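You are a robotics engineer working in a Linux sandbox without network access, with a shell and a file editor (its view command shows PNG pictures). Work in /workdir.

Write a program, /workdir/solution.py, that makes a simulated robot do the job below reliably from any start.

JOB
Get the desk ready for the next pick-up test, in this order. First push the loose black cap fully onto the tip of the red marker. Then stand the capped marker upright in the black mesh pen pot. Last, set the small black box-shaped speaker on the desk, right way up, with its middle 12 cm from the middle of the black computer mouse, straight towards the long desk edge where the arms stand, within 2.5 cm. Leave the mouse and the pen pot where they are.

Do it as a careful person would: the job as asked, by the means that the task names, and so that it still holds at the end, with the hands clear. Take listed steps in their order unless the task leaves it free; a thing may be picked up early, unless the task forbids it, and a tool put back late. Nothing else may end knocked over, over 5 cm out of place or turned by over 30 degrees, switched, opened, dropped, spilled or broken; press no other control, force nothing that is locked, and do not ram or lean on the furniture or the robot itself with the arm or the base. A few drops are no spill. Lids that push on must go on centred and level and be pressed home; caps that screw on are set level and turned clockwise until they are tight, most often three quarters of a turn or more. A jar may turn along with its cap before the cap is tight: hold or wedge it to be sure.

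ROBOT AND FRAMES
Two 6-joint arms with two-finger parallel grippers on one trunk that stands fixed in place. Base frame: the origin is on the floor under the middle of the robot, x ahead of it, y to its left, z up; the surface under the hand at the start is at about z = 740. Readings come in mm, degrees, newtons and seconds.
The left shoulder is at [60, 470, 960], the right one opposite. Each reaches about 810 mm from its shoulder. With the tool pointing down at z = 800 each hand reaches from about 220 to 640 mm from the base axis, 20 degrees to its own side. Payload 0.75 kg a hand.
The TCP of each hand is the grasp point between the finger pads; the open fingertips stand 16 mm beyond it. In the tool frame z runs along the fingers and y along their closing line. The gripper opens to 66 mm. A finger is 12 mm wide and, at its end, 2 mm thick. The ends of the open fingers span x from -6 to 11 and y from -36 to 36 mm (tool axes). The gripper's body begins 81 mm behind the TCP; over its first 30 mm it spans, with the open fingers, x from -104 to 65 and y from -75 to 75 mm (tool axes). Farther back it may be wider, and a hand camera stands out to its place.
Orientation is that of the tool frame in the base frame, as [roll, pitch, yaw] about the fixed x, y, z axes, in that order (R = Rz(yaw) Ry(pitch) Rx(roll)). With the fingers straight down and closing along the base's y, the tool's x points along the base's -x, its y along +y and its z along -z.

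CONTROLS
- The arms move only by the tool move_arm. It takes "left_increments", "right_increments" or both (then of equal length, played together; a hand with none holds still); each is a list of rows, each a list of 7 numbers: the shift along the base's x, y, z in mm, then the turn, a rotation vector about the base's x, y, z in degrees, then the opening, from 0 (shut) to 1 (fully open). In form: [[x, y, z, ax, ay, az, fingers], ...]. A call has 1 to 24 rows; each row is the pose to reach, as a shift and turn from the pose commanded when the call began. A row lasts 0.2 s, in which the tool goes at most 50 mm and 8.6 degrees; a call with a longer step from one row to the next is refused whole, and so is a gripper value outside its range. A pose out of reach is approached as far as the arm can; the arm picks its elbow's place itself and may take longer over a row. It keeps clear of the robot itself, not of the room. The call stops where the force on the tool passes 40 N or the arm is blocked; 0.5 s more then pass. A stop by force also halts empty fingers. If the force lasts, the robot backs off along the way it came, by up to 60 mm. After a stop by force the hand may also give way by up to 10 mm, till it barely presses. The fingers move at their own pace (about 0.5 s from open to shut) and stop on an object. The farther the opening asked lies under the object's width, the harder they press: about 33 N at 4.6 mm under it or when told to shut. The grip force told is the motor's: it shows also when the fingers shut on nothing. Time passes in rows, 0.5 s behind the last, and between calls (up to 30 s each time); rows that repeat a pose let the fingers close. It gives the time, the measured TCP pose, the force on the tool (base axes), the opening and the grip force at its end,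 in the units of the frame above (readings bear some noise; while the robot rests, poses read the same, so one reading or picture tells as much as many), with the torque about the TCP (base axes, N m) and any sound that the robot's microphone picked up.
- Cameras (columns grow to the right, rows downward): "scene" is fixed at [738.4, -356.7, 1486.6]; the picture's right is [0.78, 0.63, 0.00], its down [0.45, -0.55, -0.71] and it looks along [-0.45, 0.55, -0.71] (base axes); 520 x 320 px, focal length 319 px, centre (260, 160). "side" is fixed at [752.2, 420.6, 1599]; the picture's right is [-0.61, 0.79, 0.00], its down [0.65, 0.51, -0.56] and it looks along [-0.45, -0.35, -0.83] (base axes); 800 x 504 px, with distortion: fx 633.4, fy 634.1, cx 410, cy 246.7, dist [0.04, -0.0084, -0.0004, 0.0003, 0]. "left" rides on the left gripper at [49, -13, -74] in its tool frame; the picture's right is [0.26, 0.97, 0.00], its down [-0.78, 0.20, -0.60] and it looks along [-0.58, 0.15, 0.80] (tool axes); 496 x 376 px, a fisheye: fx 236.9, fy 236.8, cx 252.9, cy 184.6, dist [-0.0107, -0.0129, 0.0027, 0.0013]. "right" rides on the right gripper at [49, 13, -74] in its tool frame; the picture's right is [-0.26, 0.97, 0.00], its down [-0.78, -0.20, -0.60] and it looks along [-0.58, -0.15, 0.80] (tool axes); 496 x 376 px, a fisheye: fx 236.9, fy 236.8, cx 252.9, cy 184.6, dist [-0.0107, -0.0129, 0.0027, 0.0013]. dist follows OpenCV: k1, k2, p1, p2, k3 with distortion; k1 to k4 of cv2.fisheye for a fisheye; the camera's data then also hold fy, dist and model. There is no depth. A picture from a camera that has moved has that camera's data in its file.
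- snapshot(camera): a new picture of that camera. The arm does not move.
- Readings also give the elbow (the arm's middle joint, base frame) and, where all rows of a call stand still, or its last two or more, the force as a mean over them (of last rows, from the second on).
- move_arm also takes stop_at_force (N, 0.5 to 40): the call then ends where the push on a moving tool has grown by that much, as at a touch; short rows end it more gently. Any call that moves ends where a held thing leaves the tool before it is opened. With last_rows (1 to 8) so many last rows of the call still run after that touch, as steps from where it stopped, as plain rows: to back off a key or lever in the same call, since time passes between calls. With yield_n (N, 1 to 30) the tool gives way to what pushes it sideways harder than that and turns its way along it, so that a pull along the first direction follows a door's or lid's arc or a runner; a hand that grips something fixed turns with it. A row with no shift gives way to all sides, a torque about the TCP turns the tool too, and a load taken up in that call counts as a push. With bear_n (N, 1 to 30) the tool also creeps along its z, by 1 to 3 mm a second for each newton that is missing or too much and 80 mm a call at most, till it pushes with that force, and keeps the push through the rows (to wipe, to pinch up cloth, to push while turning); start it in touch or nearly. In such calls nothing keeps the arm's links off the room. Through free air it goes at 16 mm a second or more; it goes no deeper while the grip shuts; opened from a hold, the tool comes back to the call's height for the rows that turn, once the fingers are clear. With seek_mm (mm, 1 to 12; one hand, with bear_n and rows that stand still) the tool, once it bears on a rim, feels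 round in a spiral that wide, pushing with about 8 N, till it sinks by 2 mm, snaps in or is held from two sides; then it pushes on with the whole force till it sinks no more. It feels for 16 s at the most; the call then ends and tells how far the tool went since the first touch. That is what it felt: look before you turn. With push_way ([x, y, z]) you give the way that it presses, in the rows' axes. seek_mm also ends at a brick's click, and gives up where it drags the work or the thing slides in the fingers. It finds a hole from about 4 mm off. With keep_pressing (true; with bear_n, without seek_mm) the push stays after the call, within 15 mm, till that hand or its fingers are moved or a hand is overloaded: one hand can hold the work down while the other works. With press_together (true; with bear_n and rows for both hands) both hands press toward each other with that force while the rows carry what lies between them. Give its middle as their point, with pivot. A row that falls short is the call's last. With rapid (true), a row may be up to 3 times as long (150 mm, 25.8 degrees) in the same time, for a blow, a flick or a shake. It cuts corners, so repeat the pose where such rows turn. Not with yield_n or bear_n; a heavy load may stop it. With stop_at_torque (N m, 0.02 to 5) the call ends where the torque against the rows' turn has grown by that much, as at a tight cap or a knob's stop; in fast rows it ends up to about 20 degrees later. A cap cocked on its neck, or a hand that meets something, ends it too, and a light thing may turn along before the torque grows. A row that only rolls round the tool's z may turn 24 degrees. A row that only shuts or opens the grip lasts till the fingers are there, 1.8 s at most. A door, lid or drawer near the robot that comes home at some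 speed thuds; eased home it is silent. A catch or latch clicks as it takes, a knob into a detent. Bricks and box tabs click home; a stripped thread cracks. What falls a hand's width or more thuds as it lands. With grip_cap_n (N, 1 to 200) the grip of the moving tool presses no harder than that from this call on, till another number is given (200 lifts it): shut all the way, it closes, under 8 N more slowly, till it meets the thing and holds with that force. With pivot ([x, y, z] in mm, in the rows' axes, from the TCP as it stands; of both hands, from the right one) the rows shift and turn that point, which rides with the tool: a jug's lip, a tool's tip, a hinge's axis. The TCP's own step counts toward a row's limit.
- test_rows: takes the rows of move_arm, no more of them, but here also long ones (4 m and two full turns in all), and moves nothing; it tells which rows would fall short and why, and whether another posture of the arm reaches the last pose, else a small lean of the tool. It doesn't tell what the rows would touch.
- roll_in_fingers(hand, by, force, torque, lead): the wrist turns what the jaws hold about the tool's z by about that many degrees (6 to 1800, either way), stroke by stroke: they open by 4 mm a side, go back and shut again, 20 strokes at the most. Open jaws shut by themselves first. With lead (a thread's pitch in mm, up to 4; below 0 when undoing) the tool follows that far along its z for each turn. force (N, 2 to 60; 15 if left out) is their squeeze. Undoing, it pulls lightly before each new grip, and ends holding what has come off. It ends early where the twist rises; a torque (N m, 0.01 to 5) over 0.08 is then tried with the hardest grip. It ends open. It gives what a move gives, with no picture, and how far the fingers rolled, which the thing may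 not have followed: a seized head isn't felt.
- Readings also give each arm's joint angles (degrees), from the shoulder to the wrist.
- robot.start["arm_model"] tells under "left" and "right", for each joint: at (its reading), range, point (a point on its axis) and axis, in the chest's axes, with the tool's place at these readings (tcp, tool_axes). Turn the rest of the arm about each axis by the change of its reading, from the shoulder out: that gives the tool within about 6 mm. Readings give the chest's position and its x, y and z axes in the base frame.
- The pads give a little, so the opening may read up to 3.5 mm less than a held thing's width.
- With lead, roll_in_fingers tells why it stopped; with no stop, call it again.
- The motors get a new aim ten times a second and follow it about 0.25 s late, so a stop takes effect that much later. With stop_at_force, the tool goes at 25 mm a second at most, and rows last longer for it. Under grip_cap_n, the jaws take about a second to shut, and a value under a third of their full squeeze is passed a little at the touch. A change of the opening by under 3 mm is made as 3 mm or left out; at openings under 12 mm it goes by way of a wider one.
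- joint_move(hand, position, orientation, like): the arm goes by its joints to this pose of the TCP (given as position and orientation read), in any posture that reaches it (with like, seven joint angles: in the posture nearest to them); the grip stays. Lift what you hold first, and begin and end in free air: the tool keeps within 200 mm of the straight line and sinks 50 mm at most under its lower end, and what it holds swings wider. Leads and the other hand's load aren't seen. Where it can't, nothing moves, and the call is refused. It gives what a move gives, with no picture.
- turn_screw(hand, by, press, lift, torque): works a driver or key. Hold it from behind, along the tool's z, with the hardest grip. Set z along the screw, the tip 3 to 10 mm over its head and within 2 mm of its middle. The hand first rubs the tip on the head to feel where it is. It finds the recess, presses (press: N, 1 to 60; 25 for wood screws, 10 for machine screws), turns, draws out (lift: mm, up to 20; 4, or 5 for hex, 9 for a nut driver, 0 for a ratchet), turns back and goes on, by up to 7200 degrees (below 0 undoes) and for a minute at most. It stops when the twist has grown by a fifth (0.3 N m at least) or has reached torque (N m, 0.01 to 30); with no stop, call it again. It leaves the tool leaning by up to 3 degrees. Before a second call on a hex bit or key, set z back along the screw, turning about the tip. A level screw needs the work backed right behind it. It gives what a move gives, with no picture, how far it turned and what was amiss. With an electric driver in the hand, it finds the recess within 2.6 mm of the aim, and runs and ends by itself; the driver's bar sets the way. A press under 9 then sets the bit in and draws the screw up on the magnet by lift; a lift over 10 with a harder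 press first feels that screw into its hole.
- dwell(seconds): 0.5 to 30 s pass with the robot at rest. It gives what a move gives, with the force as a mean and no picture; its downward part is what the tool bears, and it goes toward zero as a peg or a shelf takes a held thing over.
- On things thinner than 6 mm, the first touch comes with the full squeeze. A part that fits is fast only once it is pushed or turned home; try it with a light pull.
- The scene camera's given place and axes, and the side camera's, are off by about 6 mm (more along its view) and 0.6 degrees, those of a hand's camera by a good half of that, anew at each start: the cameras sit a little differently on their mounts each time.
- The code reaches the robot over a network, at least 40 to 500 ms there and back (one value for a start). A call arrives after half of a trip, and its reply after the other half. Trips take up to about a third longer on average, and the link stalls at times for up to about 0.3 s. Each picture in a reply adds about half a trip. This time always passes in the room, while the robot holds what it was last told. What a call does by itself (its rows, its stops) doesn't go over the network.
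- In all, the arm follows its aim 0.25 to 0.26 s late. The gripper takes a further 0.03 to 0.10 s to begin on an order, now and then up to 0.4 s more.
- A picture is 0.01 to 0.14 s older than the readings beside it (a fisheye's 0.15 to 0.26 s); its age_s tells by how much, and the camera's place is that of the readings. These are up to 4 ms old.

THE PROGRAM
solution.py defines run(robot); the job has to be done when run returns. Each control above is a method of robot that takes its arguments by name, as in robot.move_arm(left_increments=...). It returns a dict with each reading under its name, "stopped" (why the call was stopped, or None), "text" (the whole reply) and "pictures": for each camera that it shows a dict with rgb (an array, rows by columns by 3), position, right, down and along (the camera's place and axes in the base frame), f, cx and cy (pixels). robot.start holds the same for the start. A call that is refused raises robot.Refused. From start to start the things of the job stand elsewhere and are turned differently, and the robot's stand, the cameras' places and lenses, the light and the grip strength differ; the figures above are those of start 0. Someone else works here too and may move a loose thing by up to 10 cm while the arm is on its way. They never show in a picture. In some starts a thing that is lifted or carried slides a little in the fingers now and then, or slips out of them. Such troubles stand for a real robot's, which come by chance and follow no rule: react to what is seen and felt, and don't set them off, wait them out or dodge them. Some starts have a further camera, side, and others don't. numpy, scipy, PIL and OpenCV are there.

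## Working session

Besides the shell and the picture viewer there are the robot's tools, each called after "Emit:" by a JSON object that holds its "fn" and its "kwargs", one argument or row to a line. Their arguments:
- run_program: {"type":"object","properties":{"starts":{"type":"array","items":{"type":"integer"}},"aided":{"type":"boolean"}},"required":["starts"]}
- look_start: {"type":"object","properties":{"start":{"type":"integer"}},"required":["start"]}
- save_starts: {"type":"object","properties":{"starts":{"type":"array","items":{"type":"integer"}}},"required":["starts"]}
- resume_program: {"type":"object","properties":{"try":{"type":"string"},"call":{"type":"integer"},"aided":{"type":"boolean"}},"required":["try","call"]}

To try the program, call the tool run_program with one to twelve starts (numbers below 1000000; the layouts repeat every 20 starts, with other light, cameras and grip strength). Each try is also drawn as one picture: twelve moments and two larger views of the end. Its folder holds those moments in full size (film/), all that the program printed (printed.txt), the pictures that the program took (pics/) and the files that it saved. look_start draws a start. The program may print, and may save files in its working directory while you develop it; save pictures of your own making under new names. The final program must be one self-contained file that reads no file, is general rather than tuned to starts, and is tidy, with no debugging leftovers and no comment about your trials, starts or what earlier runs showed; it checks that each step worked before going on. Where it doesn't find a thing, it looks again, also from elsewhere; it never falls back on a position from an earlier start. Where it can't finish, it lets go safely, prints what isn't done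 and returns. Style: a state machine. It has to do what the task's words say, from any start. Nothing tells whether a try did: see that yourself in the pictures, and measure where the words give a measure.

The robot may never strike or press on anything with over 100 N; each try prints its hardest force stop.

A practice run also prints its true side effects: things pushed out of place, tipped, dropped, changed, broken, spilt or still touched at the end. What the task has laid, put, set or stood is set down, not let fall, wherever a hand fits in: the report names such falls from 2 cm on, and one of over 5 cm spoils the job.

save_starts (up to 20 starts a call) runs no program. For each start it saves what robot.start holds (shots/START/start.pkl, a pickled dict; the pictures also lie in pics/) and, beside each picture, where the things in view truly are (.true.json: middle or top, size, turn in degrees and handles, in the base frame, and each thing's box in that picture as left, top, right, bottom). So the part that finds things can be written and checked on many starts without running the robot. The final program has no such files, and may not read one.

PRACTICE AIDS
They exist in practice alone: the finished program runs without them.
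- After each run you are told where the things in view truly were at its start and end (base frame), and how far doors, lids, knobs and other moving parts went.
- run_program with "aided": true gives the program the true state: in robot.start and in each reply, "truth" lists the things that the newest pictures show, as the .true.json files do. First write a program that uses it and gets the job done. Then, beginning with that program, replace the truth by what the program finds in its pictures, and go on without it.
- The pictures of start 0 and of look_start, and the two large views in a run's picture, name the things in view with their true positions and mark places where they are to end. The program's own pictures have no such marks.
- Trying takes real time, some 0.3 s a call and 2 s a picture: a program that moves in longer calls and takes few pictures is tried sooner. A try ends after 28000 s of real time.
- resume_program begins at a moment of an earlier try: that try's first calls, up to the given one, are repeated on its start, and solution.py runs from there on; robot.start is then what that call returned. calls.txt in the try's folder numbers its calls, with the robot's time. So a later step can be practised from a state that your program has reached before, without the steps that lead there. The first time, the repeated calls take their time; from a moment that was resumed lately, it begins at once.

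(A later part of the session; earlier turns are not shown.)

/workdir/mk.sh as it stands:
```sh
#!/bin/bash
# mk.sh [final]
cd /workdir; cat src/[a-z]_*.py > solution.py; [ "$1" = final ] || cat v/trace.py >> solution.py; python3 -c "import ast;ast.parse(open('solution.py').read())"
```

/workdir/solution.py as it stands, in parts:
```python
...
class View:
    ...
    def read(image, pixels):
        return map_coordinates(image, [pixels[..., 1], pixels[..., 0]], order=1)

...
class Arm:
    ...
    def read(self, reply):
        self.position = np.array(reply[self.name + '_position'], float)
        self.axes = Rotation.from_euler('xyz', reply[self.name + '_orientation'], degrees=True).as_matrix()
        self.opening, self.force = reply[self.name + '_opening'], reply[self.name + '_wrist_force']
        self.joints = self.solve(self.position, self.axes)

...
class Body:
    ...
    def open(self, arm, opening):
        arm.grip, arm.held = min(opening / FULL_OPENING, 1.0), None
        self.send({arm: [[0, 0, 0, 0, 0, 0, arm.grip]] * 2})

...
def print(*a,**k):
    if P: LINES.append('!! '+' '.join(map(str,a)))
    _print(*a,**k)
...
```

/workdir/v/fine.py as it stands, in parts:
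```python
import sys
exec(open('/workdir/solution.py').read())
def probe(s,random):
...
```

```bash
cd /workdir; cat src/b_shapes.py src/c_vision.py
```

```text
# ---------------------------------------------------------------- shapes
# An outline is what an eye sees of a shape's rim: points, outward normals and the colour inside.

BLACK, RED = 0, 1
MARKER_LENGTH, CAP_LENGTH, CAP_DEPTH = 126.0, 50.0, 38.0
POT_RADIUS, POT_HEIGHT = 40.0, 98.0


def ring(radius, count=24):
    angles = np.linspace(0, 2 * np.pi, count, endpoint=False)
    return radius * np.stack([np.cos(angles), np.sin(angles)], -1)


def disc_x(x, radius):
    return np.insert(ring(radius), 0, x, axis=1)


def disc_z(z, radius):
    return np.insert(ring(radius, 36), 2, z, axis=1)


def hull_outline(corners, eye, count, colour=BLACK):
    """Outline of a convex body."""
    middle = corners.mean(0)
    axes = frame(middle - eye, [0.31, 0.83, 0.47])
    seen = (corners - eye) @ axes
    flat = 100 * seen[:, 1:] / seen[:, :1]
    order = cv2.convexHull(flat.astype(np.float32), returnPoints=False)[:, 0]
    order = np.append(order, order[0])
    lengths = np.append(0, np.cumsum(norm(np.diff(flat[order], axis=0))))
    along = (np.arange(count) + 0.5) * lengths[-1] / count
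    side = np.searchsorted(lengths, along) - 1
    tangents = corners[order[side + 1]] - corners[order[side]]
    points = corners[order[side]] + tangents * ((along - lengths[side]) / np.diff(lengths)[side])[:, None]
    normals = unit(np.cross(tangents, points - eye))
    return points, normals * np.sign(dot(normals, points - middle))[:, None], np.full(count, colour)


def joined(*outlines):
    return tuple(np.concatenate(part) for part in zip(*outlines))


def only(outline, keep):
    return tuple(part[keep(outline[0])] for part in outline)


def marker_outline(eye):
    """The red parts of the marker; its tip is at the origin and points along x."""
    across = unit(np.cross(X, eye))
    facing = np.cross(across, X)
    back = np.r_[3:37:3, 41:57:3, 91:121:3].astype(float)
    radius = np.interp(back, [0, 9, 10, 19, 37.9, 38, 88, 121], [0.7, 2.0, 2.4, 4.2, 4.7, 6, 6, 4.8])
    parts = [(-back[:, None] * X + side * radius[:, None] * across, np.tile(side * across, (len(back), 1)))
             for side in (-1, 1)]
    angles = np.radians([55, 72, 90, 108, 125])[:, None]
    for x, size, outward in ((0, 0.5, 1), (-58, 6, -1), (-87.5, 6, 1), (-121.5, 4.8, -1)):
        points = x * X + size * (np.cos(angles) * across + np.sin(angles) * facing)
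        parts.append((points, np.tile(outward * X, (len(points), 1))))
    points, normals = joined(*parts)
    return points, normals, np.full(len(points), RED)


CAP_CORNERS = np.vstack([disc_x(0, 6.5), disc_x(-47, 6.5), disc_x(-CAP_LENGTH, 4.8)])


def cap_outline(eye):
    """The cap; its mouth is at the origin and opens along x, and its closed end bears a red disc."""
    points, normals, colours = hull_outline(CAP_CORNERS, eye, 56)
    if unit(eye + CAP_LENGTH * X)[0] < -0.3 and norm(eye) < 400:
        colours[points[:, 0] < 0.3 - CAP_LENGTH] = RED
    return points, normals, colours


def capped_outline(eye):
    """The marker with the cap on, in the marker's axes."""
    points, normals, colours = cap_outline((eye + CAP_DEPTH * X) * [-1, -1, 1])
    cap = points * [-1, -1, 1] - CAP_DEPTH * X, normals * [-1, -1, 1], colours
    return joined(only(marker_outline(eye), lambda p: p[:, 0] < -CAP_DEPTH),
                  only(cap, lambda p: p[:, 0] > 2 - CAP_DEPTH))


def mouse_corners():
    sections = [(-53, 6, 10), (-48, 17, 19), (-38, 26, 29), (-22, 31, 37), (-5, 31, 39), (15, 30, 36),
                (35, 28, 29), (47, 23, 22), (53, 14, 17)]
    arch = [(1, 0.05), (1, 0.35), (0.85, 0.68), (0.5, 0.92), (0.15, 1)]
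    return np.array([(x, side * width * a, height * b)
                     for x, width, height in sections for a, b in arch for side in (-1, 1)])


MOUSE_CORNERS = mouse_corners()


def mouse_outline(eye):
    return hull_outline(MOUSE_CORNERS, eye, 60)


def pot_outline(eye):
    return joined(hull_outline(np.vstack([disc_z(0, 39.5), disc_z(4, 39.5)]), eye, 44),
                  hull_outline(disc_z(POT_HEIGHT - 1.5, POT_RADIUS), eye, 36))


def finger_outline(eye):
    """The edges of the fully open fingers, in the tool's axes."""
    edges = [((7.4, 34, 16.8), (15.5, 50, -22), 16, X), ((7.4, 32.7, 16.8), (-2.3, 32.7, 16.8), 5, Z),
             ((-2.3, 32.7, 16.8), (-18.9, 37, -35), 14, -X)]
    parts = []
    for mirror in ([1, 1, 1], [1, -1, 1]):
        for start, end, count, outward in edges:
            points = np.linspace(start, end, count + 2)[1:-1] * mirror
            normals = unit(np.cross(points[-1] - points[0], points - eye))
            parts.append((points, normals * np.sign(normals @ outward)[:, None], np.full(count, BLACK)))
    return joined(*parts)


@dataclass(frozen=True, eq=False)
class Shape:
    """A thing in one way of resting on the desk."""
    name: str
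    outline: object
    size: tuple                 # length along its heading, width, height
    rounding: float             # of its corners, seen from above
    period: float               # it looks the same after this turn; 0 if it is round
    least: float                # score that a sighting needs
    probe: tuple                # a point on it that has the colour below
    colour: int = BLACK
    origin: tuple = (0, 0, 0)   # of its outline, from the desk under its middle
    axes: np.ndarray = field(default_factory=lambda: np.eye(3))
    dome: float = 0             # rounding of its upper edges
    front: np.ndarray = None    # the way that the speaker's cone or the cap's red end faces

    def pose(self, base, heading):
        rest = about(Z, heading)
        return rest @ self.axes, base + apply(rest, self.origin)

    def widened(self, margin):
        return replace(self, size=np.add(self.size, (2 * margin, 2 * margin, 0)), rounding=self.rounding + margin)


def speaker_shape(size, least, front=None):
    corners = grid([-0.5, 0.5], [-0.5, 0.5], [0, 1]) * np.subtract(size, 1)
    return Shape('speaker', lambda eye: hull_outline(corners, eye, 48), size, 2, 180, least, corners[-1] - 4,
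                 front=front)


MARKER = Shape('marker', marker_outline, (126, 12, 12), 6, 360, 0.38, (20, 0, 6), RED, (63, 0, 6))
CAPPED = Shape('marker', capped_outline, (138, 13, 13), 6, 360, 0.38, (-45, 0, 6), RED, (57, 0, 6))
CAP = Shape('cap', cap_outline, (14, 14, 50), 7, 0, 0.42, (0, 0, 20), axes=frame(-Z, Y))
FALLEN_CAP = Shape('cap', cap_outline, (50, 14, 14), 6, 360, 0.5, (0, 0, 6), origin=(25, 0, 6.5), front=-X)
MOUSE = Shape('mouse', mouse_outline, (106, 62, 39), 22, 360, 0.46, (0, 24, 10), dome=22)
SPEAKER = speaker_shape((46, 35, 20), 0.42, Z)
OVERTURNED = speaker_shape((46, 35, 20), 0.42, -Z)
ON_SIDE = speaker_shape((46, 20, 35), 0.5)      # the cone of these two is taken to face along their -y
ON_END = speaker_shape((35, 20, 46), 0.5)
POT = Shape('pot', pot_outline, (80, 80, POT_HEIGHT), 40, 0, 0.27, (0, 0, 3))
FULL_POT = replace(POT, size=(90, 90, 142), rounding=45)


@dataclass(eq=False)
class Thing:
    """A shape at a place on the desk, with its score and the camera's skew where it was seen."""
    shape: Shape
    base: np.ndarray
    heading: float
    score: float = 1.0
    skew: np.ndarray = field(default_factory=lambda: np.zeros(3))

    @property
    def xy(self):
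        return self.base[:2]

    def pose(self):
        return self.shape.pose(self.base, self.heading)

    def near(self, other, distance, angle):
        return (self.shape is other.shape and norm(self.xy - other.xy) < distance
                and abs(wrap(self.heading - other.heading, self.shape.period or 1)) < angle)

    def distance(self, points):
        """From points to the rounded box that holds the thing."""
        size, rounding, dome = np.array(self.shape.size), self.shape.rounding, self.shape.dome
        local = (points - np.append(self.xy, DESK)) @ about(Z, self.heading)
        beside = norm(np.maximum(abs(local[..., :2]) - size[:2] / 2 + rounding, 0)) - rounding + dome
        above = local[..., 2] - size[2] + dome
        within = np.minimum(np.maximum(beside, above), 0)
        return np.hypot(np.maximum(beside, 0), np.maximum(above, 0)) + within - dome


# ---------------------------------------------------------------- vision

def camera_pose(picture):
    return frame(picture['right'], np.array(picture['down'], float)), np.array(picture['position'], float)


class View:
    """One picture, as maps of what is black, what is red and what the robot does not hide.

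    The camera may truly be turned about `pivot`; `skew` is the best guess of that turn.
    """

    def __init__(self, picture, axes, eye, pivot=None, skew=np.zeros(3), doubt=0.0):
        self.axes, self.eye = axes, eye
        self.focal = np.array([picture['f'], picture.get('fy', picture['f'])], float)
        self.centre = np.array([picture['cx'], picture['cy']], float)
        self.fisheye = picture.get('model') == 'fisheye'
        self.dist = np.array(picture.get('dist', np.zeros(5)), float)
        self.pivot = self.eye if pivot is None else pivot
        self.skew, self.doubt = skew, doubt
        rgb = cv2.GaussianBlur(np.asarray(picture['rgb'], np.float32), (0, 0), 0.6)
        red, green, blue = np.moveaxis(rgb, -1, 0)
        value = rgb.max(-1)
        redness = (red - np.maximum(green, blue)) / (red + green + 25)
        wood = (red > 1.12 * blue) & (redness < 0.22) & (value > 0.55 * np.percentile(value, 97))
        bright, tint = (np.median(value[wood]), np.median(redness[wood])) if wood.sum() > 500 else (190.0, 0.08)
        self.light = value / bright
        self.maps = [np.clip((0.72 - self.light) / 0.42, 0, 1), np.clip((redness - tint - 0.07) / 0.28, 0, 1)]
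        self.open = np.zeros(value.shape, np.float32)
        self.open[1:-1, 1:-1] = 1
        if self.fisheye:
            rows, columns = np.indices(value.shape)
            self.open[np.hypot(columns - self.centre[0], rows - self.centre[1]) > 1.03 * self.focal[0]] = 0

    def project(self, points):
        v = (points - self.eye) @ self.axes
        k = self.dist
        if self.fisheye:
            radius = np.hypot(v[..., 0], v[..., 1]) + 1e-9
            angle = np.arctan2(radius, v[..., 2])
            a = np.minimum(angle, 1.4) ** 2
            flat = v[..., :2] * (angle * (1 + a * (k[0] + a * (k[1] + a * (k[2] + a * k[3])))) / radius)[..., None]
        else:
            x, y = np.moveaxis(v[..., :2] / np.maximum(v[..., 2:], 1), -1, 0)
            r = np.minimum(x * x + y * y, 2)
            gain = 1 + r * (k[0] + r * (k[1] + r * k[4]))
            flat = np.stack([x * gain + 2 * k[2] * x * y + k[3] * (r + 2 * x * x),
                             y * gain + k[2] * (r + 2 * y * y) + 2 * k[3] * x * y], -1)
        return flat * self.focal + self.centre

    def unskew(self, axes, origin, skew):
        """Where a true pose appears to be, if the camera is truly turned by `skew`."""
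        back = turn(-skew)
        return back @ axes, self.pivot + apply(back, origin - self.pivot)

    def hide(self, centres, radii):
        """Mark what lies behind these spheres as not seen."""
        depths = (centres - self.eye) @ self.axes[:, 2]
        ranges = norm(centres - self.eye)
        for pixel, radius, depth, far in zip(self.project(centres), radii, depths, ranges):
            if depth > 0.3 * far and far > 1.5 * radius:
                size = self.focal[0] * radius / (far if self.fisheye else depth)
                cv2.circle(self.open, (int(pixel[0]), int(pixel[1])), int(size + 1.5), 0, -1)

    @staticmethod
    def read(image, pixels):
        return map_coordinates(image, [pixels[..., 1], pixels[..., 0]], order=1)

    def colour_at(self, colours, pixels):
        """Each outline point's own colour; the points run along the second last axis of `pixels`."""
        values = np.zeros(pixels.shape[:-1])
        for colour in np.unique(colours):
            values[..., colours == colour] = self.read(self.maps[colour], pixels[..., colours == colour, :])
        return values

    def across(self, points, normals):
        """Pixels of outline points, the outward way in the picture, and the pixels per mm."""
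        pixels = self.project(points)
        return pixels, unit(self.project(points + 0.1 * normals) - pixels), self.focal[0] / norm(points - self.eye)

    def match(self, points, normals, colours, band):
        """How well outlines part the colour within them from its lack without: 1 at best."""
        pixels, outward, scale = self.across(points, normals)
        step = outward * np.maximum(band * scale, 1.0)[..., None]
        inner, outer = pixels - 0.8 * step, pixels + 1.3 * step
        seen = self.read(self.open, inner) * self.read(self.open, outer)
        contrast = self.colour_at(colours, inner) - self.colour_at(colours, outer)
        return (seen * contrast).sum(-1) / np.maximum(seen.sum(-1), 0.7 * len(colours))

    def edges(self, points, normals, colours, reach):
        """For outline points: pixel, outward way, how far out the colour's edge lies, and its strength."""
        pixels, outward, scale = self.across(points, normals)
        reach = max(2.0, reach * np.median(scale))
        steps = np.arange(-int(reach) - 3, int(reach) + 3.1, 0.5)
        lines = pixels + steps[:, None, None] * outward
        fall = -np.gradient(self.colour_at(colours, lines), axis=0) * (self.read(self.open, lines) > 0.9)
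        smooth = cv2.GaussianBlur(fall, (1, 9), 0, sigmaY=1.5)
        best = np.argmax(smooth * np.exp(-0.7 * (steps[:, None] / reach) ** 2), axis=0)
        near = np.maximum(fall, 0) * (abs(steps[:, None] - steps[best]) < 2.1)
        strength = near.sum(0)
        offset = (near * steps[:, None]).sum(0) / (strength + 1e-9)
        usable = self.read(self.open, pixels) * self.read(self.open, pixels + offset[:, None] * outward)
        return pixels, outward, offset, np.clip((strength - 0.2) / 0.4, 0, 1) * (usable > 0.9)


def placed(view, outline, axes, origin):
    """An outline in the base frame; of many poses, the rim that the middle one shows is used for all."""
    middle = axes.size // 18
    points, normals, colours = outline((view.eye - origin.reshape(-1, 3)[middle]) @ axes.reshape(-1, 3, 3)[middle])
    return points @ inverse(axes) + origin[..., None, :], normals @ inverse(axes), colours


@dataclass
class Sight:
    """An outline in a view, with the function that turns parameters into its axes and origin."""
    view: View
    outline: object
    pose: object

    def score(self, values, band=1.8):
        return self.view.match(*placed(self.view, self.outline, *self.pose(values)), band)


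def search(sights, prior, spread, count=1200):
    """The parameters that fit best, of many drawn ever more narrowly from their covariance."""
    random, root = np.random.default_rng(0), np.linalg.cholesky(spread)
    best = np.zeros(len(prior))
    for width in (1.4, 0.7, 0.3):
        draws = best + width * random.normal(size=(count, len(prior)))
        draws[count // 2] = best
        scores = sum(sight.score(prior + draws @ root.T, 1.5 + width) for sight in sights)
        best = draws[np.argmax(scores - 0.002 * dot(draws, draws))]
    return prior + root @ best


def fit(sights, prior, spread, first=None, reaches=(6, 4, 3, 2, 1.5, 1.5)):
    """Adjust parameters till the outlines lie on the pictures' edges; gives them and their covariance."""
    count, extra = len(prior), len(sights)
    values = np.array(prior if first is None else first, float)
    stiffness = 4 * np.eye(count + extra)
    stiffness[:count, :count] = np.linalg.inv(spread)
    nudges = 0.01 * np.vstack([np.zeros(count), np.eye(count)])
    for reach in reaches:
        parts = []
        for sight, blur in zip(sights, np.eye(extra)):
            points, normals, colours = placed(sight.view, sight.outline, *sight.pose(values + nudges))
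            pixels, outward, offset, weight = sight.view.edges(points[0], normals[0], colours, reach)
            slopes = dot(sight.view.project(points[1:]) - pixels, outward).T / 0.01
            parts.append((np.hstack([slopes, np.tile(blur, (len(slopes), 1))]), offset, weight))
        slopes, offset, weight = joined(*parts)
        pull = stiffness @ np.append(prior - values, np.zeros(extra))
        step = np.zeros(count + extra)
        for softness in (2 * reach, reach, 0.7 * reach, 0.7 * reach):
            trust = 0.7 * weight / (1 + ((offset - slopes @ step) / softness) ** 2) ** 2
            normal = slopes.T @ (slopes * trust[:, None]) + stiffness
            step = np.linalg.solve(normal, slopes.T @ (trust * offset) + pull)
        values += step[:count]
    return values, np.linalg.inv(normal)[:count, :count]


def refine(view, thing, within=None):
    """Fit a thing's place, heading and height, and the camera's skew, to one view.

    With `within`, the thing is known to be about that near to the given place, and is searched for there.
    """
    shape = thing.shape
    sight = Sight(view, shape.outline, lambda v: view.unskew(*shape.pose(v[..., :3], v[..., 3]), v[..., 4:]))
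    doubt = np.array([within or 80, within or 80, 1.1 * view.doubt, 6 if within else 30, *[view.doubt] * 3]) + 0.01
    prior = np.r_[thing.xy, DESK, thing.heading, view.skew], np.diag(doubt ** 2)
    values, _ = fit([sight], *prior, search([sight], *prior) if within else None)
    return Thing(shape, values[:3], values[3] if shape.period else 0.0, float(sight.score(values)), values[4:])


def find(view, shape, count=3):
    """The places on the desk where a shape fits one view best, the best first."""
    spots = grid(*[np.arange(low, high, 5) for low, high in WORK_AREA.T], [DESK])
    tiles = (spots[:, :2] - WORK_AREA[0]) // 100 @ [1, 100]
    colour = view.maps[shape.colour] * view.open
    trials = []
    for heading in np.arange(0, shape.period or 1, 10 if shape.size[0] > 120 else 15):
        probes = view.unskew(np.eye(3), spots + about(Z, heading) @ shape.probe, view.skew)[1]
        likely = view.read(colour, view.project(probes)) > 0.4
        for tile in np.unique(tiles[likely]):
            bases = spots[likely & (tiles == tile)]
            poses = view.unskew(*shape.pose(bases, np.full(len(bases), heading)), view.skew)
            points, normals, colours = placed(view, shape.outline, *poses)
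            scores = view.match(points[:, ::2], normals[:, ::2], colours[::2], 3.5)
            trials += [Thing(shape, bases[k], heading, scores[k]) for k in np.argsort(-scores)[:3]]
    seeds = []
    for trial in best_first(trials):
        if trial.score > 0.15 and len(seeds) < count and not any(trial.near(seed, 20, 50) for seed in seeds):
            seeds.append(trial)
    found = best_first(refine(view, seed) for seed in seeds)
    if shape is MARKER:     # its label lies 9 mm behind its middle, and it looks much the same turned about that
        found += [refine(view, Thing(shape, thing.base - 18 * thing.pose()[0][:, 0], thing.heading + 180))
                  for thing in found[:1]]
    return best_first(found)


def best_first(things):
    return sorted(things, key=lambda thing: -thing.score)
```

```bash
cd /workdir; ./mk.sh final; awk 'length>120' solution.py; python3 -m pyflakes solution.py 2>&1 | head; python3 - <<'E'
import ast,re,collections
s=open('/workdir/solution.py').read(); t=ast.parse(s)
words=collections.Counter(re.findall(r'[A-Za-z_]\w*',re.sub(r'#.*|"""[\s\S]*?"""','',s)))
for n in ast.walk(t):
    if isinstance(n,(ast.FunctionDef,ast.ClassDef)) and words[n.name]<2: print('unused def',n.name)
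    if isinstance(n,ast.Name) and isinstance(n.ctx,ast.Store) and words[n.id]<2: print('unused name',n.id)
    if isinstance(n,ast.Attribute) and isinstance(n.ctx,ast.Store) and words[n.attr]<2: print('unused attr',n.attr)
    if isinstance(n,ast.FunctionDef):
        used={m.id for m in ast.walk(n) if isinstance(m,ast.Name) and isinstance(m.ctx,ast.Load)}
        for a in n.args.args:
            if a.arg not in used and a.arg!='self': print('unused arg',n.name,a.arg)
        for m in ast.walk(n):
            if isinstance(m,ast.Name) and isinstance(m.ctx,ast.Store) and m.id not in used and m.id!='_': print('unused local',n.name,m.id)
E
wc solution.py
```

```text
python3.13: No module named pyflakes
 1900 11942 97216 solution.py
```

```bash
cd /workdir; cp -r src src_050; cp solution.py keep_050.py; tail -5 solution.py
```

```text
            self.travel(arm, position, axes)


def run(robot):
    Job(robot).run()
```

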